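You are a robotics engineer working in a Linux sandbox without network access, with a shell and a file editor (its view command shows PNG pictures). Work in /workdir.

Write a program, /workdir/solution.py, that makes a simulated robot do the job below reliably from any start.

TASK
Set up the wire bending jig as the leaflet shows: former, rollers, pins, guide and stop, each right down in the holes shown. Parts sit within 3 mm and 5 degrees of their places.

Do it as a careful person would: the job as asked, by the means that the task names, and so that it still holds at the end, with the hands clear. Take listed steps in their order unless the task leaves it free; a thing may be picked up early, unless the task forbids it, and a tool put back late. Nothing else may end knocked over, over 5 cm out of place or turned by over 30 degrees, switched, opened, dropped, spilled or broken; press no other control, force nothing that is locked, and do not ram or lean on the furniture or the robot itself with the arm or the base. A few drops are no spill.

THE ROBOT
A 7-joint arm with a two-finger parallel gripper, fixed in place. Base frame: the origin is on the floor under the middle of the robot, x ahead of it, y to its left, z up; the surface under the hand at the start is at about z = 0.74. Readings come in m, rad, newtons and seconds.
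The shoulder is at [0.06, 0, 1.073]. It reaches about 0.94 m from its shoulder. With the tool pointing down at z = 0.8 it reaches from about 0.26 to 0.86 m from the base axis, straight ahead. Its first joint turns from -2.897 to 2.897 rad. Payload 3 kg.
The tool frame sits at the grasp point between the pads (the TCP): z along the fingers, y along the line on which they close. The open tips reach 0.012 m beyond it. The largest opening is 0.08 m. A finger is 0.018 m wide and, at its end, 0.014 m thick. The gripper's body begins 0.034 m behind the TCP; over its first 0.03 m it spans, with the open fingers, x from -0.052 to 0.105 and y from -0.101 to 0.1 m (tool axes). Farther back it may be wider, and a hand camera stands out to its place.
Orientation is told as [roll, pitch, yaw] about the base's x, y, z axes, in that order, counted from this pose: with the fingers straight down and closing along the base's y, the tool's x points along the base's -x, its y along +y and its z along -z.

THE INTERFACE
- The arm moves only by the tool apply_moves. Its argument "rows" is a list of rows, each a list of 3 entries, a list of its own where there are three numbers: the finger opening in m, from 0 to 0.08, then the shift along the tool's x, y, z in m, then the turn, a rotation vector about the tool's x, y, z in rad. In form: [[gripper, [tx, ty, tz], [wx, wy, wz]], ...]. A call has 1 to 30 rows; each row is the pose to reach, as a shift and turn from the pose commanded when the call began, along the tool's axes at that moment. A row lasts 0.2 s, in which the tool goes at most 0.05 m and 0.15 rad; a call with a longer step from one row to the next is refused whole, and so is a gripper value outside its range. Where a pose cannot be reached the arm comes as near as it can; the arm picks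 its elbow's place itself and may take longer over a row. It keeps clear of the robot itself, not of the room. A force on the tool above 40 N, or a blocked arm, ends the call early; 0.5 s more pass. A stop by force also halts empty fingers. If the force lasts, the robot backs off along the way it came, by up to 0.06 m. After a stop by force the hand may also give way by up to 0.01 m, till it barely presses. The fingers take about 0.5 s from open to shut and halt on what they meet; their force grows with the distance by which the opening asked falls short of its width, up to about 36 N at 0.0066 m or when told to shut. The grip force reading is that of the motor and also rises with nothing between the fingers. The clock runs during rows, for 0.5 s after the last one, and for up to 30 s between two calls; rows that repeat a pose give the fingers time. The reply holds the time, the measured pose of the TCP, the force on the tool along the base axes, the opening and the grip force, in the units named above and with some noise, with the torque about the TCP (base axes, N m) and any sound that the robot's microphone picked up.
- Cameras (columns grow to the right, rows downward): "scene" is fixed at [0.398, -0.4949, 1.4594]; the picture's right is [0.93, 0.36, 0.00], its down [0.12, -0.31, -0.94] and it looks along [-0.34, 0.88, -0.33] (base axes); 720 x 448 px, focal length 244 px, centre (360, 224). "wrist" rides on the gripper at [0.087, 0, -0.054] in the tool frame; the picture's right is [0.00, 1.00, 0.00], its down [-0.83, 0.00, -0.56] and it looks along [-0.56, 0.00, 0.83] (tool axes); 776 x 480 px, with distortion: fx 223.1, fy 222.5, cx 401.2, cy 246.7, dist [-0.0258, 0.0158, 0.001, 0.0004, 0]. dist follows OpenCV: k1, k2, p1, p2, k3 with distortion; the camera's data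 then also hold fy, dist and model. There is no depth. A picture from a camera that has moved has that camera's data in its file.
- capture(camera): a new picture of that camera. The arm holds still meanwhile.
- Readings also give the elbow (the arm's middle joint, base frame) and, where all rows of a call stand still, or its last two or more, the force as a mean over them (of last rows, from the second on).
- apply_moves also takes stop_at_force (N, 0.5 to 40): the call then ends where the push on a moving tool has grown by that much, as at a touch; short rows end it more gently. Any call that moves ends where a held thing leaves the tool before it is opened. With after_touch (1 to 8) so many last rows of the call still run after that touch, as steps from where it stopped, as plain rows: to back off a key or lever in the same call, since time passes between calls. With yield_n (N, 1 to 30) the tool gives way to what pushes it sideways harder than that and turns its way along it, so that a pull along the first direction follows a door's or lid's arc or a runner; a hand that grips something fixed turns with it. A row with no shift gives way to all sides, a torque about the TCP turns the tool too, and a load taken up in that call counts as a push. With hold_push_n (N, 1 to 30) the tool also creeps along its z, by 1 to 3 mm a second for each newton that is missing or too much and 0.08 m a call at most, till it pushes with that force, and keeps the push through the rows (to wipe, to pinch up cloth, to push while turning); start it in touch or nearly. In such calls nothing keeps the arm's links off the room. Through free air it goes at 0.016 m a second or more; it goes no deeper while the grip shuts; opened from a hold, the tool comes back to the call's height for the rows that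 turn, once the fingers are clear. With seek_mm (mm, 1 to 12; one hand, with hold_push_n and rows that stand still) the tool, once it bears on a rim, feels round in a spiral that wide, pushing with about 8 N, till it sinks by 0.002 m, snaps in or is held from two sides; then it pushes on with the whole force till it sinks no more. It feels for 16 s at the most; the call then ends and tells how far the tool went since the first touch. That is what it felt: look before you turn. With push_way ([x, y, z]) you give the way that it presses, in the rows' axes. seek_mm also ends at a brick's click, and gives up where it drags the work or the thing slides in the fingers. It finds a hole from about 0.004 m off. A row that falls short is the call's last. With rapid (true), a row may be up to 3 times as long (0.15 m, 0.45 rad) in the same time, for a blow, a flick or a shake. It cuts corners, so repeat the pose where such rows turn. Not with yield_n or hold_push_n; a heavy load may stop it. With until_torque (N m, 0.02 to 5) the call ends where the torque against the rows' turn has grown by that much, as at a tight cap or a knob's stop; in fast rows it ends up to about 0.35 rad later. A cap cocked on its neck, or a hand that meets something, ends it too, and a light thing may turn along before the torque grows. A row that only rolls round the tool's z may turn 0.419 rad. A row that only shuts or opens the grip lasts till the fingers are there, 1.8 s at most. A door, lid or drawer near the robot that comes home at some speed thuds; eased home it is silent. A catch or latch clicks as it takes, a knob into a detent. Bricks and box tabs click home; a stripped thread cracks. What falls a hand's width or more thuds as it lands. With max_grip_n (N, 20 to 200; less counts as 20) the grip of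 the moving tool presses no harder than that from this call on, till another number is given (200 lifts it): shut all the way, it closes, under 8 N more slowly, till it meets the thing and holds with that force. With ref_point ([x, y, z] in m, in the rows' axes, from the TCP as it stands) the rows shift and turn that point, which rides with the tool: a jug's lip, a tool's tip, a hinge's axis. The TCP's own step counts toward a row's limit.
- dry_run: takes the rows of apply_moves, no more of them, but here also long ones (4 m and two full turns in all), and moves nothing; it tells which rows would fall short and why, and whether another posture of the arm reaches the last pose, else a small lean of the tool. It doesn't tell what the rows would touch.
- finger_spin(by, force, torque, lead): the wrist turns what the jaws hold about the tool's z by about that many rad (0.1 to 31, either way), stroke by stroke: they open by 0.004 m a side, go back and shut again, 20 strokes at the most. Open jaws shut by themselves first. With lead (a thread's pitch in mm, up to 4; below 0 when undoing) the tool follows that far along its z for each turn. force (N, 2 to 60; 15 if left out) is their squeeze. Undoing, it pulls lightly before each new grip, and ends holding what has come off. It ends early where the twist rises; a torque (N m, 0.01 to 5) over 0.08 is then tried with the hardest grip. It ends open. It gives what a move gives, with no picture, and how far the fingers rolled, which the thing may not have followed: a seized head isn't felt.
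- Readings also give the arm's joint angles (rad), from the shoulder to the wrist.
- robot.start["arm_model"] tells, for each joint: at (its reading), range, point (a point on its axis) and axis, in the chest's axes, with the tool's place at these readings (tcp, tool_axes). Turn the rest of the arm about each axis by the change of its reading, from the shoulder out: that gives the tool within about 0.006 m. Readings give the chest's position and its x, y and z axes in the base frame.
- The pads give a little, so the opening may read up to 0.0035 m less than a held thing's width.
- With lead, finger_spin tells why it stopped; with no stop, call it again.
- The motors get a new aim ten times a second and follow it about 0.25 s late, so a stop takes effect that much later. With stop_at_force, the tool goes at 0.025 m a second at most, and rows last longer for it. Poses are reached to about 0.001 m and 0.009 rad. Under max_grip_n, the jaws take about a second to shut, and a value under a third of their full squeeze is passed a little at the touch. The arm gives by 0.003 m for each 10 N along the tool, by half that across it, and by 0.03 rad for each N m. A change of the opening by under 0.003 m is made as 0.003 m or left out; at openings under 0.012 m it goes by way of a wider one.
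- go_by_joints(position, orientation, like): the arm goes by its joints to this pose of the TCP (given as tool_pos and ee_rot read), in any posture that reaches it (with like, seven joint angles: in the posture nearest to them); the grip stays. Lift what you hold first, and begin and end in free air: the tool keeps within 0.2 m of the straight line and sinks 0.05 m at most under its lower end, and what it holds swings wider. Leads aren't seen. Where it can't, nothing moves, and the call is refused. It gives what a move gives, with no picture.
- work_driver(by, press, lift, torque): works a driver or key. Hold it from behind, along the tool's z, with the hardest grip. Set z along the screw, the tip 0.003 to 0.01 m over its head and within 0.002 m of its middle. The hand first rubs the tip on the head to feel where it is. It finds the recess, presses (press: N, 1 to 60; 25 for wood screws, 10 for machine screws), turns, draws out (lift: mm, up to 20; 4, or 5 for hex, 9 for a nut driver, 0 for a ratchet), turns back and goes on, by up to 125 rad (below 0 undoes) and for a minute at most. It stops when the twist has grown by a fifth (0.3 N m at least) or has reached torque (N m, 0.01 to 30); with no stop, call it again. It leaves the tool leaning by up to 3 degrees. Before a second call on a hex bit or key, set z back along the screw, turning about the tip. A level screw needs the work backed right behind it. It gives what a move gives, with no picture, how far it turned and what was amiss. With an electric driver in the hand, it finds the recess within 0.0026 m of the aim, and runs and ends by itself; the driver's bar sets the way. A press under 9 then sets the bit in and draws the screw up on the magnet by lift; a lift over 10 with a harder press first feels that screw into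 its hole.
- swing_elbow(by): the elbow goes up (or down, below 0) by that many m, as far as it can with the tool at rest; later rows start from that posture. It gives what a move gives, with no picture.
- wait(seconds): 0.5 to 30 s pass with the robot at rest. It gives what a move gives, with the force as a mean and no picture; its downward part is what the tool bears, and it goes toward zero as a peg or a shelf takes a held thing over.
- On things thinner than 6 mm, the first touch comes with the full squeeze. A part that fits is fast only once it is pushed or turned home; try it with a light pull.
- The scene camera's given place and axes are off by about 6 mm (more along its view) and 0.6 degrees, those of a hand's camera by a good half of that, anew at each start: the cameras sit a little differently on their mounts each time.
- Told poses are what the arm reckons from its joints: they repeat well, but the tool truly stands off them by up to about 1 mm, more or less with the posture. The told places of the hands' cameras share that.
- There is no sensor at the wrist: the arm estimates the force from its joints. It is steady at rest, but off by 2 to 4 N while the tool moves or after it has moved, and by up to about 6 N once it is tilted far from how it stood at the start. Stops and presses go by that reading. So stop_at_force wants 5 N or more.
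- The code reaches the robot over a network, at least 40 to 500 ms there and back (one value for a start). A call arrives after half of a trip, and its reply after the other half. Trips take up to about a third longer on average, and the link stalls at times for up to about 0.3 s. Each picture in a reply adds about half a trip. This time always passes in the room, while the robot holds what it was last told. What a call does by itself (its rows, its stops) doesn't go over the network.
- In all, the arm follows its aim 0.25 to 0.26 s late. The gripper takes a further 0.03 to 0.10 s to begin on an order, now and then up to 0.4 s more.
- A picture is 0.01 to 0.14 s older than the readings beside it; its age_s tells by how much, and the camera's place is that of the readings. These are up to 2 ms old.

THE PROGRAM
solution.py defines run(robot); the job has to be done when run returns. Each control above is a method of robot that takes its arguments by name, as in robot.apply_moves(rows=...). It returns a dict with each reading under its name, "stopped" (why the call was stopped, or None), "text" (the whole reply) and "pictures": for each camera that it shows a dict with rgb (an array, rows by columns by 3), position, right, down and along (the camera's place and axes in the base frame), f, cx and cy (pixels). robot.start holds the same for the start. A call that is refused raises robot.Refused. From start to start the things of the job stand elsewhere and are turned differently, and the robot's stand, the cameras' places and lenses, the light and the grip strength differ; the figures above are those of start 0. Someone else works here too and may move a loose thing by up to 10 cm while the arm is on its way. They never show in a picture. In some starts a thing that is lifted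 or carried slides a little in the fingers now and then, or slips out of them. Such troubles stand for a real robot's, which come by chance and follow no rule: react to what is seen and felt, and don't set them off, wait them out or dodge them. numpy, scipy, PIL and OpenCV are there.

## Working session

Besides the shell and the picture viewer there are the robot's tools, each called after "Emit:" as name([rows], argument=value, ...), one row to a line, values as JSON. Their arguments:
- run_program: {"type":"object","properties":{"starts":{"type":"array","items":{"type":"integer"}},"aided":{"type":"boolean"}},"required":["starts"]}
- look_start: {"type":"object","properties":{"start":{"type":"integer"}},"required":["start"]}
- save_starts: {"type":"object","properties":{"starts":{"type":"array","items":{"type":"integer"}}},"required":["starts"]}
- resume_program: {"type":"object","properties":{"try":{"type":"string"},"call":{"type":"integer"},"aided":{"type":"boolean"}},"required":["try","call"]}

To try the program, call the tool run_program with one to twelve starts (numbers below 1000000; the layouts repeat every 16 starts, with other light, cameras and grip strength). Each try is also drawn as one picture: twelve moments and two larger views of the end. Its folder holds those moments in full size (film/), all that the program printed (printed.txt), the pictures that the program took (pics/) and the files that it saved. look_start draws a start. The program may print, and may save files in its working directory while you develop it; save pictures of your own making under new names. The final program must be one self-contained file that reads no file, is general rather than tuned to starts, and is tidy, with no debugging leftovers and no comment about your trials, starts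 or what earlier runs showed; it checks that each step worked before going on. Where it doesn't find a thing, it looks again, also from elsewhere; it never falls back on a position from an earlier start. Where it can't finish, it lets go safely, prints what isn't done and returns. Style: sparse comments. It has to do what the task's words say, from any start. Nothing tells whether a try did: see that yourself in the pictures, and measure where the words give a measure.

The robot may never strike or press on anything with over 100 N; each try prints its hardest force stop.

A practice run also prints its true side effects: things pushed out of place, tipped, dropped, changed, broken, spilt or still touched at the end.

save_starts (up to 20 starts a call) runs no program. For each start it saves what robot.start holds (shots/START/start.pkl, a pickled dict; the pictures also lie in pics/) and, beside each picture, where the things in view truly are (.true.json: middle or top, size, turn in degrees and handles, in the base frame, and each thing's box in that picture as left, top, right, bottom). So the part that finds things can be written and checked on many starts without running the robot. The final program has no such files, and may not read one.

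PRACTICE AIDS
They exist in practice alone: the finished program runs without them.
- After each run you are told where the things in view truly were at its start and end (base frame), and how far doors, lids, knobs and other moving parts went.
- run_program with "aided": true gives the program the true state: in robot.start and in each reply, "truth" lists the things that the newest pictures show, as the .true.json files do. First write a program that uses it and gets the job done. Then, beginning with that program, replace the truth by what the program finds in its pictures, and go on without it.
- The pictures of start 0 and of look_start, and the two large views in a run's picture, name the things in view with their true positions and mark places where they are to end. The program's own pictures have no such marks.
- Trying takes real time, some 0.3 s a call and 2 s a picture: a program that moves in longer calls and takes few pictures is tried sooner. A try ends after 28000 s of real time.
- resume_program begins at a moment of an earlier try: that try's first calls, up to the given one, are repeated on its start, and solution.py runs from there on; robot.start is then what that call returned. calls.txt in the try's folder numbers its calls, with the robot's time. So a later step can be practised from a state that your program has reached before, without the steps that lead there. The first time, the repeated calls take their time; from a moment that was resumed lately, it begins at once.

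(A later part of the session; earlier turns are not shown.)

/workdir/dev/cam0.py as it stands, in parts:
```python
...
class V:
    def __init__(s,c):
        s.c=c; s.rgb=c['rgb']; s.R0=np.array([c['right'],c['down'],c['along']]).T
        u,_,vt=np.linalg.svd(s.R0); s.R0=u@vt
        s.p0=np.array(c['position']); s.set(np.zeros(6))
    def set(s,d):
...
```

View /workdir/v/a.png

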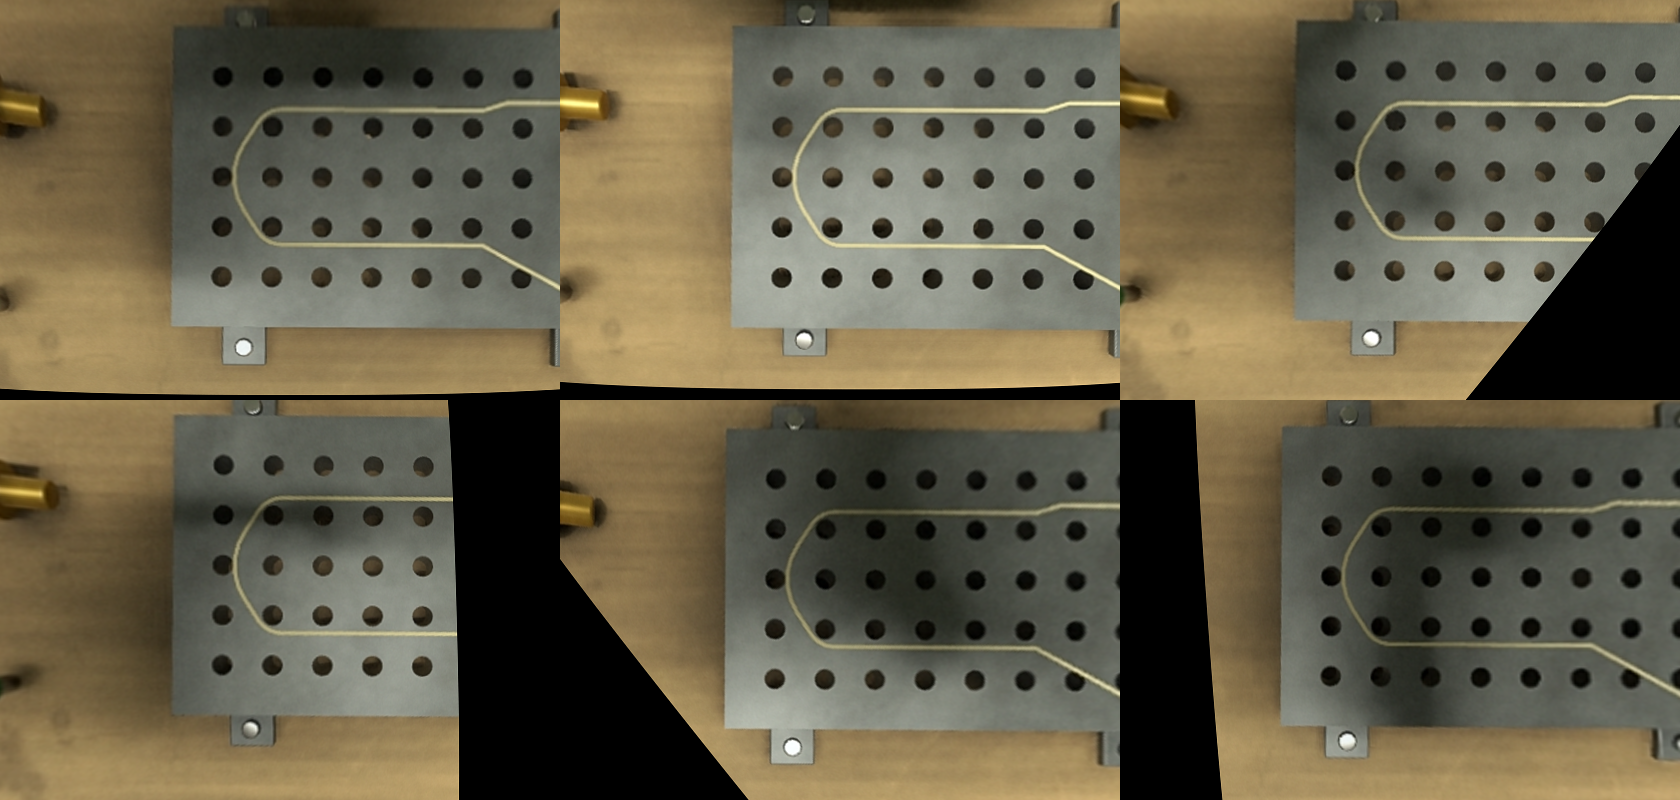

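```bash
cd /workdir; mkdir -p dev/src; cat > dev/src/10_head.py <<'EOF'
"""Sets up the wire bending jig: former, rollers, pins, guide and stop."""
import math

import cv2
import numpy as np
from scipy import ndimage
from scipy.optimize import least_squares
from scipy.spatial.transform import Rotation

MM = 0.001
UP = np.array([0.0, 0.0, 1.0])
TOOL_DOWN = np.diag([-1.0, 1.0, -1.0])


class Retry(Exception):
    """A step did not work out, but the job can go on after a new look."""


# ---------------------------------------------------------------- geometry

def rot(vector):
    return Rotation.from_rotvec(vector).as_matrix()


def rotvec(matrix):
    return Rotation.from_matrix(matrix).as_rotvec()


def rot_x(angle):
    return rot([angle, 0, 0])


def rot_y(angle):
    return rot([0, angle, 0])


def rot_z(angle):
    return rot([0, 0, angle])


def pose(turn=None, place=None):
    out = np.eye(4)
    if turn is not None:
        out[:3, :3] = turn
    if place is not None:
        out[:3, 3] = place
    return out


def inverse(T):
    return pose(T[:3, :3].T, -T[:3, :3].T @ T[:3, 3])


def moved(T, points):
    return np.asarray(points) @ T[:3, :3].T + T[:3, 3]


def shifted(T, by):
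    return pose(T[:3, :3], T[:3, 3] + by)


def between(A, B, share):
    turn = rot(share * rotvec(B[:3, :3] @ A[:3, :3].T))
    return pose(turn @ A[:3, :3], A[:3, 3] + share * (B[:3, 3] - A[:3, 3]))


def apart(A, B):
    return np.linalg.norm(A[:3, 3] - B[:3, 3]), np.linalg.norm(rotvec(A[:3, :3].T @ B[:3, :3]))


def unit(vector):
    return vector / np.maximum(np.linalg.norm(vector, axis=-1, keepdims=True), 1e-12)


def turn_onto(a, b):
    axis = np.cross(a, b)
    if np.linalg.norm(axis) < 1e-9:
        return np.eye(3) if a @ b > 0 else rot(math.pi * unit(np.cross(a, [0.6, 0.8, 0.01])))
    return rot(unit(axis) * math.atan2(np.linalg.norm(axis), a @ b))


def tilt_of(T):
    return math.acos(np.clip(T[2, 2], -1, 1))


def disc(radius):
    size = 2 * int(radius) + 1
    return cv2.getStructuringElement(cv2.MORPH_ELLIPSE, (size, size))


class Box:
    def __init__(self, frame, low, high):
        self.frame, self.low, self.high = frame, np.array(low, float), np.array(high, float)

    def placed(self, T):
        return Box(T @ self.frame, self.low, self.high)

    def cuts(self, origin, points, grow=0.0):
        """Whether the lines from origin to the points pass through the box."""
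        back = inverse(self.frame)
        start = moved(back, origin)
        way = moved(back, points) - start
        way = np.where(np.abs(way) < 1e-12, 1e-12, way)
        a, b = (self.low - grow - start) / way, (self.high + grow - start) / way
        enter, leave = np.minimum(a, b).max(-1), np.maximum(a, b).min(-1)
        return (enter < leave) & (leave > 0) & (enter < 1)

    def distance(self, points):
        local = moved(inverse(self.frame), points)
        gap = np.maximum(self.low - local, local - self.high)
        return np.linalg.norm(np.maximum(gap, 0), axis=-1) + np.minimum(gap.max(-1), 0)

    def skin(self, step):
        axes = [np.linspace(a, b, max(2, math.ceil((b - a) / step) + 1)) for a, b in zip(self.low, self.high)]
        grid = np.stack(np.meshgrid(*axes, indexing="ij"), -1).reshape(-1, 3)
        outer = (np.isclose(grid, self.low) | np.isclose(grid, self.high)).any(1)
        return moved(self.frame, grid[outer])


def box_mm(low, high, frame=None):
    return Box(np.eye(4) if frame is None else frame, np.array(low) * MM, np.array(high) * MM)


def finger_boxes(opening):
    half = opening / 2 / MM
    right = [box_mm([-9, half, -6], [9, half + 14.5, 12]),
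             box_mm([-10, -3.5, -23], [10, 3.5, 0], pose(rot_x(0.62), np.array([0, half + 11.5, -5]) * MM)),
             box_mm([-10.5, half + 13, -36], [10.5, half + 28, -23])]
    return right + [box.placed(pose(rot_z(math.pi))) for box in right]


PALM = [box_mm([-20, -102, -62], [20, 102, -34]), box_mm([-30, -102, -115], [30, 102, -62])]
HAND_BODY = PALM + [box_mm([-53, -17, -84], [-20, 17, -45]),
                    box_mm([-14, -15, -26], [14, 15, 1], pose(rot_y(-0.597), np.array([84, 0, -54]) * MM)),
                    box_mm([30, -7, -100], [80, 7, -68]),
                    box_mm([-44, -92, -160], [44, 44, -112])]
EOF
cat > dev/src/20_view.py <<'EOF'


# ---------------------------------------------------------------- cameras

def sample(image, uv):
    """Values of the image at pixel positions of any array shape."""
    flat = np.asarray(uv, np.float32).reshape(-1, 2)
    count = len(flat)
    grid = np.zeros((max(1, math.ceil(count / 1024)) * 1024, 2), np.float32)
    grid[:count] = np.clip(flat, -50, 5000)
    out = cv2.remap(image, grid.reshape(-1, 1024, 2), None, cv2.INTER_LINEAR, borderMode=cv2.BORDER_REPLICATE)
    return out.reshape((-1,) + image.shape[2:])[:count].reshape(np.shape(uv)[:-1] + image.shape[2:])


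class Mount:
    """The hand camera's told place on the tool, and how far it truly sits off that."""

    def __init__(self, told):
        self.told = told
        self.error = np.zeros(6)
        self.doubt = 6 * MM
        self.masks = {}

    def offset(self):
        return pose(rot(self.error[3:]), self.error[:3])

    def settle(self, error):
        self.error, self.doubt, self.masks = error, 1.2 * MM, {}


def camera_frame(picture):
    u, _, vt = np.linalg.svd(np.array([picture["right"], picture["down"], picture["along"]], float).T)
    return pose(u @ vt, picture["position"])


class View:
    def __init__(self, picture, mount, opening):
        self.rgb = np.ascontiguousarray(picture["rgb"][..., :3])
        self.image = self.rgb.astype(np.float32)
        self.told = camera_frame(picture)
        self.mount, self.opening = mount, opening
        self.tool = self.told @ inverse(mount.told)
        self.focal = np.array([picture["f"], picture.get("fy", picture["f"])], float)
        self.centre = np.array([picture["cx"], picture["cy"]], float)
        self.dist = np.array(picture.get("dist", np.zeros(5)), float)
        self.nudge = np.eye(4)
        self.labels = None

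    @property
    def frame(self):
        return self.told @ self.mount.offset() @ self.nudge

    def project(self, points, frame=None):
        local = moved(inverse(self.frame if frame is None else frame), points)
        depth = np.maximum(local[..., 2], 1e-3)
        x, y = np.clip(local[..., 0] / depth, -3, 3), np.clip(local[..., 1] / depth, -3, 3)
        k1, k2, p1, p2, k3 = self.dist
        r = x * x + y * y
        gain = 1 + r * (k1 + r * (k2 + r * k3))
        u = x * gain + 2 * p1 * x * y + p2 * (r + 2 * x * x)
        v = y * gain + p1 * (r + 2 * y * y) + 2 * p2 * x * y
        return np.stack([u, v], -1) * self.focal + self.centre

    def rays(self, uv):
        matrix = np.array([[self.focal[0], 0, self.centre[0]], [0, self.focal[1], self.centre[1]], [0, 0, 1]])
        flat = cv2.undistortPoints(np.asarray(uv, float).reshape(-1, 1, 2), matrix, self.dist)[:, 0]
        return unit(np.column_stack([flat, np.ones(len(flat))])) @ self.frame[:3, :3].T

    def onto_level(self, uv, height):
        eye, rays = self.frame[:3, 3], self.rays(uv)
        return eye + rays * ((height - eye[2]) / np.minimum(rays[:, 2], -1e-3))[:, None]

    @property
    def free(self):
        """Pixels that the hand does not cover."""
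        key = round(self.opening / (2 * MM))
        if key not in self.mount.masks:
            rows, columns = self.rgb.shape[:2]
            uv = np.stack(np.meshgrid(np.arange(0, columns, 2) + 0.5, np.arange(0, rows, 2) + 0.5), -1)
            eye = self.frame[:3, 3]
            ends = eye + 0.3 * self.rays(uv)
            covered = np.zeros(len(ends), bool)
            for box in finger_boxes(self.opening) + PALM:
                covered |= box.placed(self.tool).cuts(eye, ends, self.mount.doubt + MM)
            free = cv2.resize((~covered).reshape(uv.shape[:2]).astype(np.uint8), (columns, rows),
                              interpolation=cv2.INTER_NEAREST)
            free[:3], free[-3:], free[:, :3], free[:, -3:] = 0, 0, 0, 0
            self.mount.masks[key] = free
        return self.mount.masks[key]

    def lookup(self, image, uv):
        rows, columns = image.shape[:2]
        return image[np.clip(np.rint(uv[..., 1]), 0, rows - 1).astype(int),
                     np.clip(np.rint(uv[..., 0]), 0, columns - 1).astype(int)]

    def shows(self, points):
        return self.lookup(self.free, self.project(points)) > 0
EOF
cat > dev/src/30_plate.py <<'EOF'


# ---------------------------------------------------------------- the plate

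PITCH = 25 * MM
HOLE_RADIUS = 5 * MM
PLATE_THICKNESS = 20 * MM
BENCH_GUESS = 0.74
HOLES = np.array([[(column - 4) * PITCH, (2 - row) * PITCH, 0] for column in range(9) for row in range(5)])
PAINTED_BOW = np.array([[-93, 6, 0], [-93, -6, 0], [-90, 14, 0], [-90, -14, 0], [-62, 34, 0], [-62, -34, 0],
                        [-83, 25, 0], [-83, -25, 0], [-38, 34, 0], [-38, -34, 0]]) * MM


def level_grid(low, high, step, height):
    xs, ys = np.arange(low[0], high[0], step), np.arange(low[1], high[1], step)
    return np.stack(np.meshgrid(xs, ys, [height], indexing="ij"), -1)[:, :, 0]


def dark_spots(view, height):
    """Hole-sized dark spots on the level at that height."""
    eye = view.frame[:3, 3]
    step = 1.25 * MM
    grid = level_grid(eye[:2] - 0.55, eye[:2] + 0.55, step, height)
    uv = view.project(grid)
    grey = np.log(sample(view.image, uv).mean(-1) + 8)
    seen = cv2.erode(view.lookup(view.free, uv), disc(6))
    smooth = cv2.GaussianBlur(grey, (0, 0), 1.2)
    depth = (cv2.morphologyEx(smooth, cv2.MORPH_CLOSE, disc(6)) - smooth) * seen
    depth = cv2.GaussianBlur(depth, (0, 0), 1.5)
    peaks = (depth == cv2.dilate(depth, disc(7))) & (depth > 0.15)
    return grid[peaks]


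def find_plate(view):
    """The plate's frame as this one picture shows it, and how many holes bear it out."""
    height = BENCH_GUESS + PLATE_THICKNESS
    spots = dark_spots(view, height)[:, :2]
    gaps = np.linalg.norm(spots[:, None] - spots[None], axis=-1)
    near = np.abs(gaps - PITCH) < 3.5 * MM
    best, most = None, 0
    for seed in np.argsort(-near.sum(1))[:40]:
        if near[seed].sum() < 3:
            break
        ways = spots[near[seed]] - spots[seed]
        yaw = np.angle(np.exp(4j * np.arctan2(ways[:, 1], ways[:, 0])).sum()) / 4
        affine = np.vstack([PITCH * rot_z(yaw)[:2, :2].T, spots[seed]])
        for reach in (1.5, 2.5, 4.5, 8.5):
            cells = (spots - affine[2]) @ np.linalg.pinv(affine[:2])
            whole = np.rint(cells)
            good = (np.abs(cells - whole).max(1) < 0.16) & (np.abs(cells).max(1) < reach)
            design = np.column_stack([whole[good], np.ones(good.sum())])
            if np.linalg.matrix_rank(design) == 3:
                affine = np.linalg.lstsq(design, spots[good], rcond=None)[0]
        if np.abs(np.linalg.svd(affine[:2])[1] / PITCH - 1).max() > 0.15:
            continue
        for long_axis, half in enumerate(([4, 2], [2, 4])):
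            for middle in np.ndindex(9, 9):
                middle = np.array(middle) - 4
                count = (np.abs(whole[good] - middle) <= half).all(1).sum()
                if count > most:
                    way = affine[long_axis]
                    most = count
                    best = pose(rot_z(math.atan2(way[1], way[0])), [*(middle @ affine[:2] + affine[2]), height])
    return best, most


def measure_holes(view, plate, coarse=False):
    """Which holes show clearly in the view, and the pixels of their middles."""
    centres = moved(plate, HOLES)
    angles = np.arange(24) * math.pi / 12
    ways = np.column_stack([np.cos(angles), np.sin(angles), 0 * angles])
    grey = view.image.mean(-1)
    if coarse:
        span = np.arange(-16, 17) * 0.5 * MM
        shifts = np.stack(np.meshgrid(span, span, [0.0]), -1).reshape(-1, 3)
        rings = [np.log(sample(grey, view.project(centres[:, None, None] + shifts[:, None] + r * ways[::3])) + 8)
                 for r in (3 * MM, 7.5 * MM)]
        contrast = np.minimum(rings[1] - rings[0], 0.6).mean(-1) * view.shows(centres)[:, None]
        centres = centres + shifts[contrast.sum(0).argmax()]
    radii = np.arange(2, 8.1, 0.25) * MM
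    for _ in range(3):
        profile = sample(grey, view.project(centres[:, None, None] + ways[:, None] * radii[:, None]))
        slope = ndimage.gaussian_filter1d(profile, 2, axis=-1, order=1, mode="nearest")
        weight = np.maximum(slope - 0.5 * slope.max(-1, keepdims=True), 0) + 1e-9
        edge = (weight * radii).sum(-1) / weight.sum(-1)
        outside, inside = profile[..., -3:].mean(-1), profile[..., :3].mean(-1)
        level = np.median(outside, -1, keepdims=True)
        usable = (outside > 1.2 * inside + 2) & (np.abs(profile.max(-1) / (level + 1) - 1) < 0.3)
        design = np.column_stack([ways[:, :2], np.ones(len(ways))])
        trust = usable + 1e-6
        for _ in range(4):
            normal = np.einsum("ha,ai,aj->hij", trust, design, design)
            fit = np.linalg.solve(normal, np.einsum("ha,ai,ha->hi", trust, design, edge)[..., None])[..., 0]
            miss = edge - fit @ design.T
            trust = usable / (1 + (miss / (0.3 * MM)) ** 2) + 1e-6
        centres = centres + np.column_stack([np.clip(fit[:, :2], -2 * MM, 2 * MM), np.zeros(len(fit))])
    clear = ((usable & (np.abs(miss) < 0.5 * MM)).sum(1) >= 17) & (np.abs(fit[:, 2] - HOLE_RADIUS) < 0.9 * MM)
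    clear &= view.shows(centres[:, None] + 7 * MM * ways[::3]).all(1)
    return np.flatnonzero(clear), view.project(centres[clear])


def calibrate(views, plate, mount):
    """Fits the camera's mounting error and the plate's frame to the holes seen from several sides."""
    def frame_of(values):
        return pose(rot_z(values[3]), values[:3])

    def misses(values):
        offset = pose(rot(values[7:10]), values[4:7])
        holes = moved(frame_of(values), HOLES)
        out = [values[4:7] / (4 * MM), values[7:10] / 0.008, values[10:] / slack]
        for view, (which, uv), nudge in zip(views, seen, values[10:].reshape(-1, 6)):
            frame = view.told @ offset @ pose(rot(nudge[3:]), nudge[:3])
            out.append((view.project(holes[which], frame) - uv).ravel() / 0.25)
        return np.concatenate(out)

    slack = np.tile([0.25 * MM] * 3 + [0.001] * 3, len(views))
    values = np.concatenate([plate[:3, 3], [math.atan2(plate[1, 0], plate[0, 0])], mount.error, 0 * slack])
    for coarse in (True, False):
        seen = [measure_holes(view, plate, coarse) for view in views]
        if sum(len(which) >= 12 for which, _ in seen) < 3:
            raise Retry("too few of the plate's holes are in view")
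        fit = least_squares(misses, values, loss="linear" if coarse else "soft_l1", f_scale=2, x_scale=MM)
        values, plate = fit.x, frame_of(fit.x)
        mount.settle(values[4:10])
    if np.median(np.abs(fit.fun)) > 2:
        raise Retry("the pictures of the plate do not agree")
    paint = [0.0, 0.0]
    for view in views:
        for k, frame in enumerate((plate, plate @ pose(rot_z(math.pi)))):
            points = moved(frame, PAINTED_BOW)[:, None] + np.array([[0, 0, 0], [4, 4, 0], [-4, -4, 0]]) * MM
            grey = np.log(sample(view.image, view.project(points)).mean(-1) + 8)
            paint[k] += ((grey[:, 0] - grey[:, 1:].max(1)) * view.shows(points).all(1)).clip(0, 0.5).sum()
    return plate if paint[0] >= paint[1] else plate @ pose(rot_z(math.pi))
EOF
cat > dev/build.sh <<'EOF'
#!/bin/bash
# usage: build.sh [extra run file]
cd /workdir
cat dev/src/*.py > dev/sol.py
if [ -n "$1" ]; then cat dev/sol.py "$@" > solution.py; else cp dev/sol.py solution.py; fi
EOF
chmod +x dev/build.sh; cat dev/src/*.py > dev/sol.py
cat > dev/t_cal.py <<'EOF'
import sys,time,pickle; sys.path.insert(0,'dev')
from sol import *
np.set_printoptions(precision=4,suppress=True,linewidth=150)
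def tool(o): return pose(Rotation.from_euler('xyz',o['ee_rot']).as_matrix()@TOOL_DOWN,o['tool_pos'])
L=pickle.load(open('runs/005_start2/log.pkl','rb'))
Ts=[inverse(tool(l['o']))@camera_frame(l['c']) for l in L]
told=pose(Rotation.from_matrix([T[:3,:3] for T in Ts]).mean().as_matrix(),np.mean([T[:3,3] for T in Ts],0))
print(told, np.std([T[:3,3] for T in Ts],0))
m=Mount(told)
vs=[View(l['c'],m,0.08) for l in L]
t=time.time(); P,n=find_plate(vs[0]); print(P,n,time.time()-t)
for sel in ([0,1,2,3,4,5,6],[0,3,5],[1,2,4,6]):
    m.error=np.zeros(6); m.doubt=0.006; m.masks={}
    t=time.time(); Q=calibrate([vs[i] for i in sel],P,m); print(Q[:3,3],np.degrees(math.atan2(Q[1,0],Q[0,0])),m.error*1000,time.time()-t)
for v in vs[:7]:
    w,uv=measure_holes(v,Q); d=v.onto_level(uv,Q[2,3])-moved(Q,HOLES[w]); print(len(w),d.mean(0)*1000,d.std(0)*1000)
for s in range(16):
    d=pickle.load(open(f'shots/{s}/start.pkl','rb')); m2=Mount(told); v=View(d['pictures']['wrist'],m2,0.08)
    P,n=find_plate(v); print(s,n,None if P is None else (P[:3,3],np.degrees(math.atan2(P[1,0],P[0,0]))))
im=vs[0].rgb.copy(); im[vs[0].free==0]//=2; cv2.imwrite('v/a.png',im[...,::-1])
EOF
python3 dev/t_cal.py
```

```text
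[[-0.0004 -0.827  -0.5622  0.0866]
 [ 1.     -0.0003 -0.0003 -0.    ]
 [ 0.     -0.5622  0.827  -0.0554]
 [ 0.      0.      0.      1.    ]] [0.0003 0.0002 0.0001]
[[ 0.0059 -1.      0.      0.6209]
 [ 1.      0.0059  0.     -0.2907]
 [ 0.      0.      1.      0.76  ]
 [ 0.      0.      0.      1.    ]] 45 0.45264148712158203
[ 0.6245 -0.2883  0.7613] -90.17560020131955 [ 2.6143  3.7248  0.7655  2.4139  1.6052 -2.9657] 1.244734764099121
[ 0.6243 -0.2883  0.7599] -90.34899759780022 [ 2.6697  2.8248  1.8777  1.8905  0.0657 -0.4743] 0.6178724765777588
[ 0.6245 -0.2882  0.7612] -90.15983745085363 [ 2.6737  3.7372  0.8804  2.6918  1.6958 -3.1582] 0.9162781238555908
41 [0.0634 0.1015 0.    ] [0.0624 0.0445 0.    ]
43 [ 0.1207 -0.1104  0.    ] [0.0368 0.0505 0.    ]
30 [-0.1224  0.1271  0.    ] [0.0663 0.0476 0.    ]
24 [-0.0554  0.1126  0.    ] [0.0507 0.0425 0.    ]
42 [-0.1739  0.0821  0.    ] [0.0971 0.0654 0.    ]
41 [0.1051 0.0657 0.    ] [0.0715 0.104  0.    ]
41 [-0.0067 -0.058   0.    ] [0.0815 0.0641 0.    ]
0 14 (array([ 0.5441, -0.0943,  0.76  ]), np.float64(-0.26720707933341875))
1 40 (array([ 0.6744, -0.2407,  0.76  ]), np.float64(89.45193929679128))
2 45 (array([ 0.619 , -0.2923,  0.76  ]), np.float64(89.52158944592117))
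3 41 (array([ 0.6221, -0.0892,  0.76  ]), np.float64(90.3755704193801))
4 45 (array([ 0.7236, -0.0863,  0.76  ]), np.float64(90.26394710062576))
5 45 (array([ 0.6791, -0.1934,  0.76  ]), np.float64(90.29813197298544))
6 41 (array([ 0.6241, -0.0896,  0.76  ]), np.float64(89.50656734111622))
7 8 (array([0.6223, 0.1462, 0.76  ]), np.float64(93.21424259439108))
8 40 (array([ 0.6251, -0.1906,  0.76  ]), np.float64(90.32081371147372))
9 41 (array([ 0.6756, -0.142 ,  0.76  ]), np.float64(89.60394197740983))
10 42 (array([ 0.6833, -0.0495,  0.76  ]), np.float64(90.12955129270313))
11 45 (array([ 0.6241, -0.1854,  0.76  ]), np.float64(89.5670950860086))
12 43 (array([ 0.62  , -0.1905,  0.76  ]), np.float64(89.67213329735578))
13 44 (array([ 0.674 , -0.0906,  0.76  ]), np.float64(90.20738180702108))
14 43 (array([ 0.6776, -0.0833,  0.76  ]), np.float64(90.4195224466519))
15 45 (array([ 0.6781, -0.1903,  0.76  ]), np.float64(90.42185741614772))
```

```bash
cd /workdir; cat > dev/run_collect.py <<'EOF'

import pickle
def tool_of(o): return pose(Rotation.from_euler('xyz',o['ee_rot']).as_matrix()@TOOL_DOWN,o['tool_pos'])
class A0:
    def __init__(s,r): s.r=r; s.T=tool_of(r.start); s.g=0.08
    def go(s,T,g=None,hold=0,step=0.045,**kw):
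        g=s.g if g is None else g
        d,a=apart(s.T,T); n=max(1,math.ceil(max(d/step,a/0.13))); rows=[]
        for k in range(1,n+1):
            D=inverse(s.T)@between(s.T,T,k/n); rows.append([g,list(D[:3,3]),list(rotvec(D[:3,:3]))])
        rows+=[rows[-1]]*hold
        if len(rows)>30:
            s.go(between(s.T,T,0.5),g,step=step,**kw); return s.go(T,g,hold,step,**kw)
        o=s.r.apply_moves(rows=rows,**kw); s.T=T; s.g=g; s.o=o
        if o['stopped']: print('STOP',o['stopped']); s.T=tool_of(o)
        return o
def down(yaw,pitch=0): return rot_z(yaw)@rot_y(pitch)@TOOL_DOWN
def aim(T,dist,yaw,pitch,up=0.35):
    R=down(yaw,pitch); a=rot_y(up)@np.array([-0.562,0,0.827])
    return pose(R,np.array(T)-R@(np.array([0.087,0,-0.0555])+dist*a))
EOF
cat > dev/r1.py <<'EOF'
def run(robot):
    a=A0(robot); log=[]; truth={}
    def shot(T,tag):
        o=a.go(T,hold=1)
        r=robot.capture(camera='wrist'); c=r['pictures']['wrist']
        for t in r['truth'] if isinstance(r['truth'],list) else r['truth']['things']: truth[(t['name'],tuple(t['centre']))]=t
        log.append(dict(o={k:v for k,v in o.items() if k not in('pictures','truth')},c=c,tag=tag))
        return c
    c=robot.start['pictures']['wrist']; m=Mount(inverse(tool_of(robot.start))@camera_frame(c))
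    P,n=find_plate(View(c,m,0.08))
    if n<30:
        c=shot(pose(down(0),[0.5,-0.05,1.0]),'find'); P,n=find_plate(View(c,m,0.08))
    C=P[:3,3]
    for x,dys in ((0.45,(0.7,0.45,0.2,-0.1)),(0.68,(-0.1,0.15,0.35,0.55,0.72))):
        for dy in dys:
            p=np.array([x,C[1]+dy]); r=np.linalg.norm(p); p=p*min(1,0.78/r)
            shot(pose(down(0),[*p,1.0]),'survey')
    a.go(pose(down(0),[0.55,C[1]+0.17,1.02]))
    shot(pose(down(0,-0.6),[C[0]+0.03,C[1]+0.15,0.96]),'leaflet')
    for d,y,p in [(0.2,0,-0.25),(0.19,0,0.35),(0.2,1.5,0),(0.2,-1.5,0)]:
        shot(aim(C,d,y,p),'cal')
    parts=[t for t in truth.values() if t['name'] in('bow former','brass roller','bending pin','wire guide','stop block')]
    parts.sort(key=lambda t:t['centre'][1])
    for k,t in enumerate(parts):
        for y in ((-1.1,0,1.1) if k%2==0 else (1.1,0,-1.1)):
            T=aim(t['centre'],0.15,y,0,up=0.15)
            T[0,3]=min(T[0,3],C[0]+0.11); r=np.linalg.norm(T[:2,3]); T[:2,3]*=min(1,0.82/r)
            if T[1,3]>C[1]+0.55: T[0,3]=min(T[0,3],C[0]+0.03)
            shot(T,k)
    pickle.dump(dict(log=log,parts=parts,truth=truth,start=robot.start),open('log.pkl','wb'))
EOF
dev/build.sh dev/run_collect.py dev/r1.py
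```

```text
(no output)
```

Emit:
run_program(starts=[16,17], aided=true)

```text
start 16: the program ran to its end; ended at 102 s after 71 calls; force stops 0; side effects: none; picture: runs/006_start16/film.png
truly, at the start (base frame, m): bow former middle [0.839, 0.437, 0.764], turned 88.0 degrees; brass roller middle [0.773, 0.263, 0.755], turned 94.0 degrees; brass roller middle [0.688, 0.345, 0.762], turned -140.0 degrees; bending pin middle [0.465, 0.355, 0.764], turned 145.0 degrees; bending pin middle [0.578, 0.336, 0.764], turned -151.0 degrees; wire guide middle [0.61, 0.405, 0.765], turned -90.0 degrees; stop block middle [0.356, 0.355, 0.761], turned 134.0 degrees
truly, at the end (base frame, m): bow former middle [0.839, 0.437, 0.764], turned 88.0 degrees; brass roller middle [0.773, 0.263, 0.755], turned 94.0 degrees; brass roller middle [0.688, 0.345, 0.762], turned -140.0 degrees; bending pin middle [0.465, 0.355, 0.764], turned 145.0 degrees; bending pin middle [0.578, 0.336, 0.764], turned -151.0 degrees; wire guide middle [0.61, 0.405, 0.765], turned -90.0 degrees; stop block middle [0.356, 0.355, 0.761], turned 134.0 degrees; scrap tray middle [0.51, 0.605, 0.752], turned -90.0 degrees; bending jig leaflet middle [0.892, 0.156, 0.873], turned -92.0 degrees; hutch door leaflet middle [0.774, 0.84, 0.873], turned -90.0 degrees

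start 17: the program ran to its end; ended at 110 s after 71 calls; force stops 0; side effects: none; picture: runs/006_start17/film.png
truly, at the start (base frame, m): bow former middle [0.735, 0.21, 0.768], turned -90.0 degrees; brass roller middle [0.817, 0.115, 0.758], turned 151.0 degrees; brass roller middle [0.712, -0.005, 0.755], turned 178.0 degrees; bending pin middle [0.523, 0.143, 0.764], turned 67.0 degrees; bending pin middle [0.531, 0.031, 0.764], turned -11.0 degrees; wire guide middle [0.691, 0.146, 0.758], turned 3.0 degrees; stop block middle [0.847, 0.28, 0.761], turned 177.0 degrees; feeder cone middle [0.595, -0.435, 0.757], turned -90.0 degrees; mesh tube middle [0.705, -0.435, 0.795], turned -90.0 degrees
truly, at the end (base frame, m): bow former middle [0.735, 0.21, 0.768], turned -90.0 degrees; brass roller middle [0.817, 0.115, 0.758], turned 151.0 degrees; bending pin middle [0.523, 0.143, 0.764], turned 67.0 degrees; bending pin middle [0.531, 0.031, 0.764], turned -11.0 degrees; wire guide middle [0.691, 0.146, 0.758], turned 3.0 degrees; stop block middle [0.847, 0.28, 0.761], turned 177.0 degrees; scrap tray middle [0.56, 0.405, 0.752], turned -90.0 degrees; bending jig leaflet middle [0.936, -0.019, 0.873], turned -88.0 degrees; hutch door leaflet middle [0.824, 0.64, 0.873], turned -90.0 degrees
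```

```bash
ls /workdir/runs; df -h /workdir | tail -1
```

```text
002_start2
003_start2
004_start2
005_start2
006_start16
006_start17
/dev/vda        252G  1.6G   80G   2% /
```

Emit:
run_program(starts=[19,20,21,22,23,24,25], aided=true)

```text
start 19: the program ran to its end; ended at 116 s after 73 calls; force stops 0; side effects: none; picture: runs/007_start19/film.png
truly, at the start (base frame, m): bow former middle [0.685, 0.36, 0.768], turned -90.0 degrees; brass roller middle [0.777, 0.197, 0.755], turned -79.0 degrees; brass roller middle [0.599, 0.294, 0.764], turned -82.0 degrees; bending pin middle [0.621, 0.151, 0.764], turned 40.0 degrees; bending pin middle [0.674, 0.1, 0.764], turned 122.0 degrees; wire guide middle [0.61, 0.355, 0.765], turned -90.0 degrees; stop block middle [0.886, 0.332, 0.761], turned -28.0 degrees; wing nut middle [0.395, 0.701, 0.937], turned -90.0 degrees; scrap tray middle [0.51, 0.555, 0.752], turned -90.0 degrees
truly, at the end (base frame, m): bow former middle [0.685, 0.36, 0.768], turned -90.0 degrees; brass roller middle [0.777, 0.197, 0.755], turned -79.0 degrees; brass roller middle [0.599, 0.294, 0.764], turned -82.0 degrees; bending pin middle [0.674, 0.1, 0.764], turned 122.0 degrees; wire guide middle [0.61, 0.355, 0.765], turned -90.0 degrees; stop block middle [0.886, 0.332, 0.761], turned -28.0 degrees; scrap tray middle [0.51, 0.555, 0.752], turned -90.0 degrees; hutch door leaflet middle [0.774, 0.79, 0.873], turned -90.0 degrees; bending jig leaflet middle [0.899, -0.003, 0.873], turned -90.0 degrees; wing nut middle [0.395, 0.701, 0.937], turned -90.0 degrees

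start 20: the program ran to its end; ended at 98 s after 73 calls; force stops 0; side effects: none; picture: runs/007_start20/film.png
truly, at the start (base frame, m): bow former middle [0.785, 0.36, 0.768], turned -90.0 degrees; brass roller middle [0.847, 0.249, 0.764], turned 86.0 degrees; brass roller middle [0.766, 0.296, 0.761], turned -21.0 degrees; bending pin middle [0.673, 0.299, 0.758], turned 33.0 degrees; bending pin middle [0.665, 0.208, 0.768], turned -90.0 degrees; wire guide middle [0.718, 0.426, 0.761], turned 152.0 degrees; stop block middle [0.511, 0.257, 0.761], turned -154.0 degrees
truly, at the end (base frame, m): bow former middle [0.785, 0.36, 0.768], turned -90.0 degrees; brass roller middle [0.847, 0.249, 0.764], turned 86.0 degrees; brass roller middle [0.766, 0.296, 0.761], turned -21.0 degrees; bending pin middle [0.673, 0.299, 0.758], turned 33.0 degrees; bending pin middle [0.665, 0.208, 0.768], turned -90.0 degrees; wire guide middle [0.718, 0.426, 0.761], turned 152.0 degrees; stop block middle [0.511, 0.257, 0.761], turned -154.0 degrees; scrap tray middle [0.61, 0.555, 0.752], turned -90.0 degrees; wing nut middle [0.495, 0.701, 0.937], turned -90.0 degrees; bending jig leaflet middle [0.991, 0.164, 0.873], turned -91.0 degrees; hutch door leaflet middle [0.874, 0.79, 0.873], turned -90.0 degrees; rusty mesh middle [0.495, 0.79, 0.84], turned -90.0 degrees; hutch door frame middle [0.486, 0.79, 0.841], turned -90.0 degrees; door rail middle [0.495, 0.79, 0.916], turned -90.0 degrees

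start 21: the program ran to its end; ended at 98 s after 73 calls; force stops 0; side effects: none; picture: runs/007_start21/film.png
truly, at the start (base frame, m): bow former middle [0.775, 0.323, 0.763], turned 139.0 degrees; brass roller middle [0.796, 0.124, 0.764], turned -157.0 degrees; brass roller middle [0.658, 0.042, 0.755], turned -11.0 degrees; bending pin middle [0.566, 0.004, 0.764], turned 85.0 degrees; bending pin middle [0.615, 0.108, 0.768], turned -90.0 degrees; wire guide middle [0.654, 0.319, 0.763], turned -77.0 degrees; stop block middle [0.493, -0.068, 0.761], turned 142.0 degrees; wing nut middle [0.445, 0.601, 0.937], turned -90.0 degrees; scrap tray middle [0.56, 0.455, 0.752], turned -90.0 degrees; door rail middle [0.445, 0.69, 0.916], turned -90.0 degrees; rusty mesh middle [0.445, 0.69, 0.84], turned -90.0 degrees; hutch door frame middle [0.436, 0.69, 0.841], turned -90.0 degrees; wing nut middle [0.445, 0.779, 0.937], turned -90.0 degrees
truly, at the end (base frame, m): bow former middle [0.775, 0.323, 0.763], turned 139.0 degrees; brass roller middle [0.796, 0.124, 0.764], turned -157.0 degrees; brass roller middle [0.658, 0.042, 0.755], turned -11.0 degrees; bending pin middle [0.566, 0.004, 0.764], turned 85.0 degrees; bending pin middle [0.615, 0.108, 0.768], turned -90.0 degrees; wire guide middle [0.654, 0.319, 0.763], turned -77.0 degrees; stop block middle [0.493, -0.068, 0.761], turned 142.0 degrees; scrap tray middle [0.56, 0.455, 0.752], turned -90.0 degrees; hutch door leaflet middle [0.824, 0.69, 0.873], turned -90.0 degrees; bending jig leaflet middle [0.931, -0.018, 0.873], turned -90.0 degrees

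start 22: the program ran to its end; ended at 124 s after 71 calls; force stops 0; side effects: none; picture: runs/007_start22/film.png
truly, at the start (base frame, m): bow former middle [0.685, 0.36, 0.768], turned -90.0 degrees; brass roller middle [0.7, 0.167, 0.764], turned -33.0 degrees; brass roller middle [0.667, 0.296, 0.76], turned 124.0 degrees; bending pin middle [0.542, 0.299, 0.758], turned -168.0 degrees; bending pin middle [0.381, 0.188, 0.764], turned -64.0 degrees; wire guide middle [0.643, 0.43, 0.761], turned -45.0 degrees; stop block middle [0.758, 0.26, 0.761], turned 61.0 degrees; mesh tube middle [0.655, -0.285, 0.795], turned -90.0 degrees; feeder cone middle [0.545, -0.285, 0.757], turned -90.0 degrees
truly, at the end (base frame, m): bow former middle [0.685, 0.36, 0.768], turned -90.0 degrees; brass roller middle [0.7, 0.167, 0.764], turned -33.0 degrees; brass roller middle [0.667, 0.296, 0.76], turned 124.0 degrees; bending pin middle [0.542, 0.299, 0.758], turned -168.0 degrees; bending pin middle [0.381, 0.188, 0.764], turned -64.0 degrees; wire guide middle [0.643, 0.43, 0.761], turned -45.0 degrees; stop block middle [0.758, 0.26, 0.761], turned 61.0 degrees; scrap tray middle [0.51, 0.555, 0.752], turned -90.0 degrees; hutch door leaflet middle [0.774, 0.79, 0.873], turned -90.0 degrees; bending jig leaflet middle [0.889, 0.1, 0.873], turned -90.0 degrees; rusty mesh middle [0.395, 0.79, 0.84], turned -90.0 degrees; hutch door frame middle [0.386, 0.79, 0.841], turned -90.0 degrees

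start 23: the program ran to its end; ended at 107 s after 73 calls; force stops 0; side effects: none; picture: runs/007_start23/film.png
truly, at the start (base frame, m): bow former middle [0.685, 0.41, 0.768], turned -90.0 degrees; brass roller middle [0.7, 0.286, 0.768], turned -90.0 degrees; brass roller middle [0.661, 0.343, 0.763], turned 52.0 degrees; bending pin middle [0.409, 0.362, 0.764], turned -119.0 degrees; bending pin middle [0.603, 0.23, 0.764], turned -19.0 degrees; wire guide middle [0.622, 0.479, 0.761], turned -146.0 degrees; stop block middle [0.734, 0.52, 0.761], turned 112.0 degrees; wing nut middle [0.395, 0.751, 0.937], turned -90.0 degrees; scrap tray middle [0.51, 0.605, 0.752], turned -90.0 degrees
truly, at the end (base frame, m): bow former middle [0.685, 0.41, 0.768], turned -90.0 degrees; brass roller middle [0.7, 0.286, 0.768], turned -90.0 degrees; brass roller middle [0.661, 0.343, 0.763], turned 52.0 degrees; bending pin middle [0.409, 0.362, 0.764], turned -119.0 degrees; bending pin middle [0.603, 0.23, 0.764], turned -19.0 degrees; wire guide middle [0.622, 0.479, 0.761], turned -146.0 degrees; stop block middle [0.734, 0.52, 0.761], turned 112.0 degrees; scrap tray middle [0.51, 0.605, 0.752], turned -90.0 degrees; bending jig leaflet middle [0.885, 0.228, 0.873], turned -89.0 degrees; hutch door leaflet middle [0.774, 0.84, 0.873], turned -90.0 degrees; rusty mesh middle [0.395, 0.84, 0.84], turned -90.0 degrees; hutch door frame middle [0.386, 0.84, 0.841], turned -90.0 degrees

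start 24: the program ran to its end; ended at 98 s after 71 calls; force stops 0; side effects: none; picture: runs/007_start24/film.png
truly, at the start (base frame, m): bow former middle [0.685, 0.26, 0.768], turned -90.0 degrees; brass roller middle [0.722, 0.011, 0.764], turned -130.0 degrees; brass roller middle [0.635, 0.136, 0.768], turned -90.0 degrees; bending pin middle [0.41, 0.139, 0.764], turned -114.0 degrees; bending pin middle [0.581, 0.052, 0.764], turned -175.0 degrees; wire guide middle [0.61, 0.255, 0.765], turned -90.0 degrees; stop block middle [0.876, 0.225, 0.761], turned 31.0 degrees; feeder cone middle [0.545, -0.385, 0.757], turned -90.0 degrees; mesh tube middle [0.655, -0.385, 0.795], turned -90.0 degrees
truly, at the end (base frame, m): bow former middle [0.685, 0.26, 0.768], turned -90.0 degrees; bending pin middle [0.41, 0.139, 0.764], turned -114.0 degrees; bending pin middle [0.581, 0.052, 0.764], turned -175.0 degrees; wire guide middle [0.61, 0.255, 0.765], turned -90.0 degrees; stop block middle [0.876, 0.225, 0.761], turned 31.0 degrees; scrap tray middle [0.51, 0.455, 0.752], turned -90.0 degrees; bending jig leaflet middle [0.872, -0.028, 0.873], turned -88.0 degrees; hutch door leaflet middle [0.774, 0.69, 0.873], turned -90.0 degrees

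start 25: the program ran to its end; ended at 97 s after 73 calls; force stops 0; side effects: none; picture: runs/007_start25/film.png
truly, at the start (base frame, m): bow former middle [0.735, 0.31, 0.768], turned -90.0 degrees; brass roller middle [0.701, 0.074, 0.764], turned -113.0 degrees; brass roller middle [0.645, 0.245, 0.763], turned -172.0 degrees; bending pin middle [0.573, 0.241, 0.764], turned -6.0 degrees; bending pin middle [0.501, -0.02, 0.764], turned 101.0 degrees; wire guide middle [0.66, 0.305, 0.765], turned -90.0 degrees; stop block middle [0.533, 0.177, 0.75], turned 67.0 degrees; wing nut middle [0.445, 0.651, 0.937], turned -90.0 degrees; door rail middle [0.445, 0.74, 0.916], turned -90.0 degrees; rusty mesh middle [0.445, 0.74, 0.84], turned -90.0 degrees; scrap tray middle [0.56, 0.505, 0.752], turned -90.0 degrees; hutch door frame middle [0.436, 0.74, 0.841], turned -90.0 degrees; wing nut middle [0.445, 0.829, 0.937], turned -90.0 degrees
truly, at the end (base frame, m): bow former middle [0.735, 0.31, 0.768], turned -90.0 degrees; brass roller middle [0.701, 0.074, 0.764], turned -113.0 degrees; brass roller middle [0.645, 0.245, 0.763], turned -172.0 degrees; bending pin middle [0.573, 0.241, 0.764], turned -6.0 degrees; bending pin middle [0.501, -0.02, 0.764], turned 101.0 degrees; wire guide middle [0.66, 0.305, 0.765], turned -90.0 degrees; stop block middle [0.533, 0.177, 0.75], turned 67.0 degrees; scrap tray middle [0.56, 0.505, 0.752], turned -90.0 degrees; bending jig leaflet middle [0.922, -0.032, 0.873], turned -96.0 degrees; hutch door leaflet middle [0.824, 0.74, 0.873], turned -90.0 degrees
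```

Emit:
run_program(starts=[18,26,27,28,29,30,31], aided=true)

```text
start 18: the program ran to its end; ended at 100 s after 71 calls; force stops 0; side effects: none; picture: runs/008_start18/film.png
truly, at the start (base frame, m): bow former middle [0.685, 0.16, 0.768], turned -90.0 degrees; brass roller middle [0.663, -0.069, 0.755], turned 169.0 degrees; brass roller middle [0.635, 0.036, 0.768], turned -90.0 degrees; bending pin middle [0.475, 0.095, 0.764], turned -71.0 degrees; bending pin middle [0.561, -0.065, 0.764], turned 153.0 degrees; wire guide middle [0.616, 0.095, 0.761], turned 4.0 degrees; stop block middle [0.74, 0.216, 0.761], turned -168.0 degrees; feeder cone middle [0.545, -0.485, 0.757], turned -90.0 degrees; mesh tube middle [0.655, -0.485, 0.795], turned -90.0 degrees
truly, at the end (base frame, m): bow former middle [0.685, 0.16, 0.768], turned -90.0 degrees; brass roller middle [0.663, -0.069, 0.755], turned 169.0 degrees; brass roller middle [0.635, 0.036, 0.768], turned -90.0 degrees; bending pin middle [0.475, 0.095, 0.764], turned -71.0 degrees; bending pin middle [0.561, -0.065, 0.764], turned 153.0 degrees; wire guide middle [0.616, 0.095, 0.761], turned 4.0 degrees; stop block middle [0.74, 0.216, 0.761], turned -168.0 degrees; scrap tray middle [0.51, 0.355, 0.752], turned -90.0 degrees; hutch door leaflet middle [0.774, 0.59, 0.873], turned -90.0 degrees; bending jig leaflet middle [0.858, -0.122, 0.873], turned -89.0 degrees

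start 26: the program ran to its end; ended at 109 s after 71 calls; force stops 0; side effects: none; picture: runs/008_start26/film.png
truly, at the start (base frame, m): bow former middle [0.735, 0.41, 0.768], turned -90.0 degrees; brass roller middle [0.75, 0.286, 0.768], turned -90.0 degrees; brass roller middle [0.662, 0.196, 0.755], turned -171.0 degrees; bending pin middle [0.535, 0.383, 0.747], turned -89.0 degrees; bending pin middle [0.528, 0.24, 0.764], turned -118.0 degrees; wire guide middle [0.66, 0.405, 0.765], turned -90.0 degrees; stop block middle [0.808, 0.275, 0.761], turned 48.0 degrees; feeder cone middle [0.595, -0.235, 0.757], turned -90.0 degrees; mesh tube middle [0.705, -0.235, 0.795], turned -90.0 degrees
truly, at the end (base frame, m): bow former middle [0.735, 0.41, 0.768], turned -90.0 degrees; brass roller middle [0.75, 0.286, 0.768], turned -90.0 degrees; brass roller middle [0.662, 0.196, 0.755], turned -171.0 degrees; bending pin middle [0.535, 0.383, 0.747], turned -89.0 degrees; bending pin middle [0.528, 0.24, 0.764], turned -118.0 degrees; wire guide middle [0.66, 0.405, 0.765], turned -90.0 degrees; stop block middle [0.808, 0.275, 0.761], turned 48.0 degrees; scrap tray middle [0.56, 0.605, 0.752], turned -90.0 degrees; bending jig leaflet middle [0.939, 0.15, 0.873], turned -90.0 degrees; hutch door leaflet middle [0.824, 0.84, 0.873], turned -90.0 degrees

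start 27: the program ran to its end; ended at 103 s after 71 calls; force stops 0; side effects: none; picture: runs/008_start27/film.png
truly, at the start (base frame, m): bow former middle [0.747, 0.196, 0.765], turned 161.0 degrees; brass roller middle [0.74, 0.058, 0.764], turned 127.0 degrees; brass roller middle [0.596, 0.059, 0.764], turned -142.0 degrees; bending pin middle [0.565, 0.158, 0.768], turned -90.0 degrees; bending pin middle [0.47, -0.047, 0.764], turned 75.0 degrees; wire guide middle [0.636, 0.195, 0.757], turned -180.0 degrees; stop block middle [0.481, 0.107, 0.75], turned -91.0 degrees; feeder cone middle [0.545, -0.385, 0.757], turned -90.0 degrees; mesh tube middle [0.655, -0.385, 0.795], turned -90.0 degrees
truly, at the end (base frame, m): bow former middle [0.747, 0.196, 0.765], turned 161.0 degrees; brass roller middle [0.74, 0.058, 0.764], turned 127.0 degrees; brass roller middle [0.596, 0.059, 0.764], turned -142.0 degrees; bending pin middle [0.565, 0.158, 0.768], turned -90.0 degrees; bending pin middle [0.47, -0.047, 0.764], turned 75.0 degrees; wire guide middle [0.636, 0.195, 0.757], turned -180.0 degrees; stop block middle [0.481, 0.107, 0.75], turned -91.0 degrees; bending jig leaflet middle [0.889, 0.0, 0.873], turned -90.0 degrees; scrap tray middle [0.51, 0.455, 0.752], turned -90.0 degrees

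start 28: the program ran to its end; ended at 92 s after 71 calls; force stops 0; side effects: none; picture: runs/008_start28/film.png
truly, at the start (base frame, m): bow former middle [0.712, 0.372, 0.764], turned 55.0 degrees; brass roller middle [0.693, 0.192, 0.76], turned -38.0 degrees; brass roller middle [0.628, 0.195, 0.763], turned -127.0 degrees; bending pin middle [0.469, 0.207, 0.764], turned 33.0 degrees; bending pin middle [0.434, 0.091, 0.764], turned -46.0 degrees; wire guide middle [0.61, 0.255, 0.765], turned -90.0 degrees; stop block middle [0.561, 0.198, 0.765], turned -35.0 degrees
truly, at the end (base frame, m): bow former middle [0.712, 0.372, 0.764], turned 55.0 degrees; brass roller middle [0.693, 0.192, 0.76], turned -38.0 degrees; brass roller middle [0.628, 0.195, 0.763], turned -127.0 degrees; bending pin middle [0.469, 0.207, 0.764], turned 33.0 degrees; bending pin middle [0.434, 0.091, 0.764], turned -46.0 degrees; wire guide middle [0.61, 0.255, 0.765], turned -90.0 degrees; stop block middle [0.561, 0.198, 0.765], turned -35.0 degrees; scrap tray middle [0.51, 0.455, 0.752], turned -90.0 degrees; hutch door leaflet middle [0.774, 0.69, 0.873], turned -90.0 degrees; rusty mesh middle [0.395, 0.69, 0.84], turned -90.0 degrees; hutch door frame middle [0.386, 0.69, 0.841], turned -90.0 degrees; door rail middle [0.395, 0.69, 0.916], turned -90.0 degrees

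start 29: the program ran to its end; ended at 89 s after 71 calls; force stops 0; side effects: none; picture: runs/008_start29/film.png
truly, at the start (base frame, m): bow former middle [0.735, 0.36, 0.768], turned -90.0 degrees; brass roller middle [0.732, 0.162, 0.764], turned -143.0 degrees; brass roller middle [0.601, 0.075, 0.764], turned 145.0 degrees; bending pin middle [0.437, 0.165, 0.764], turned 3.0 degrees; bending pin middle [0.488, 0.189, 0.764], turned -46.0 degrees; wire guide middle [0.649, 0.293, 0.757], turned 0.0 degrees; stop block middle [0.421, 0.373, 0.761], turned -126.0 degrees
truly, at the end (base frame, m): bow former middle [0.735, 0.36, 0.768], turned -90.0 degrees; brass roller middle [0.732, 0.162, 0.764], turned -143.0 degrees; brass roller middle [0.601, 0.075, 0.764], turned 145.0 degrees; bending pin middle [0.437, 0.165, 0.764], turned 3.0 degrees; bending pin middle [0.488, 0.189, 0.764], turned -46.0 degrees; wire guide middle [0.649, 0.293, 0.757], turned 0.0 degrees; stop block middle [0.421, 0.373, 0.761], turned -126.0 degrees; scrap tray middle [0.56, 0.555, 0.752], turned -90.0 degrees; hutch door frame middle [0.436, 0.79, 0.841], turned -90.0 degrees; door rail middle [0.445, 0.79, 0.916], turned -90.0 degrees

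start 30: the program ran to its end; ended at 101 s after 71 calls; force stops 0; side effects: none; picture: runs/008_start30/film.png
truly, at the start (base frame, m): bow former middle [0.735, 0.36, 0.768], turned -90.0 degrees; brass roller middle [0.75, 0.236, 0.768], turned -90.0 degrees; brass roller middle [0.647, 0.153, 0.755], turned 173.0 degrees; bending pin middle [0.474, 0.189, 0.764], turned -167.0 degrees; bending pin middle [0.571, 0.101, 0.764], turned -22.0 degrees; wire guide middle [0.66, 0.355, 0.765], turned -90.0 degrees; stop block middle [0.627, 0.105, 0.761], turned -84.0 degrees; feeder cone middle [0.595, -0.285, 0.757], turned -90.0 degrees; mesh tube middle [0.705, -0.285, 0.795], turned -90.0 degrees
truly, at the end (base frame, m): bow former middle [0.735, 0.36, 0.768], turned -90.0 degrees; brass roller middle [0.75, 0.236, 0.768], turned -90.0 degrees; brass roller middle [0.647, 0.153, 0.755], turned 173.0 degrees; bending pin middle [0.474, 0.189, 0.764], turned -167.0 degrees; bending pin middle [0.571, 0.101, 0.764], turned -22.0 degrees; wire guide middle [0.66, 0.355, 0.765], turned -90.0 degrees; stop block middle [0.627, 0.105, 0.761], turned -84.0 degrees; scrap tray middle [0.56, 0.555, 0.752], turned -90.0 degrees; bending jig leaflet middle [0.919, 0.007, 0.873], turned -98.0 degrees; hutch door leaflet middle [0.824, 0.79, 0.873], turned -90.0 degrees

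start 31: the program ran to its end; ended at 112 s after 71 calls; force stops 0; side effects: none; picture: runs/008_start31/film.png
truly, at the start (base frame, m): bow former middle [0.735, 0.26, 0.768], turned -90.0 degrees; brass roller middle [0.75, 0.136, 0.768], turned -90.0 degrees; brass roller middle [0.713, -0.004, 0.764], turned -9.0 degrees; bending pin middle [0.59, 0.074, 0.764], turned -136.0 degrees; bending pin middle [0.605, 0.015, 0.764], turned 29.0 degrees; wire guide middle [0.657, 0.192, 0.758], turned 3.0 degrees; stop block middle [0.418, 0.018, 0.761], turned 46.0 degrees; scrap tray middle [0.56, 0.455, 0.752], turned -90.0 degrees
truly, at the end (base frame, m): bow former middle [0.735, 0.26, 0.768], turned -90.0 degrees; brass roller middle [0.75, 0.136, 0.768], turned -90.0 degrees; brass roller middle [0.771, -0.032, 0.755], turned 112.0 degrees; bending pin middle [0.59, 0.074, 0.764], turned -136.0 degrees; bending pin middle [0.605, 0.015, 0.764], turned 29.0 degrees; wire guide middle [0.657, 0.192, 0.758], turned 3.0 degrees; stop block middle [0.418, 0.018, 0.761], turned 46.0 degrees; scrap tray middle [0.56, 0.455, 0.752], turned -90.0 degrees; bending jig leaflet middle [0.943, 0.049, 0.873], turned -90.0 degrees; hutch door leaflet middle [0.824, 0.69, 0.873], turned -90.0 degrees
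```

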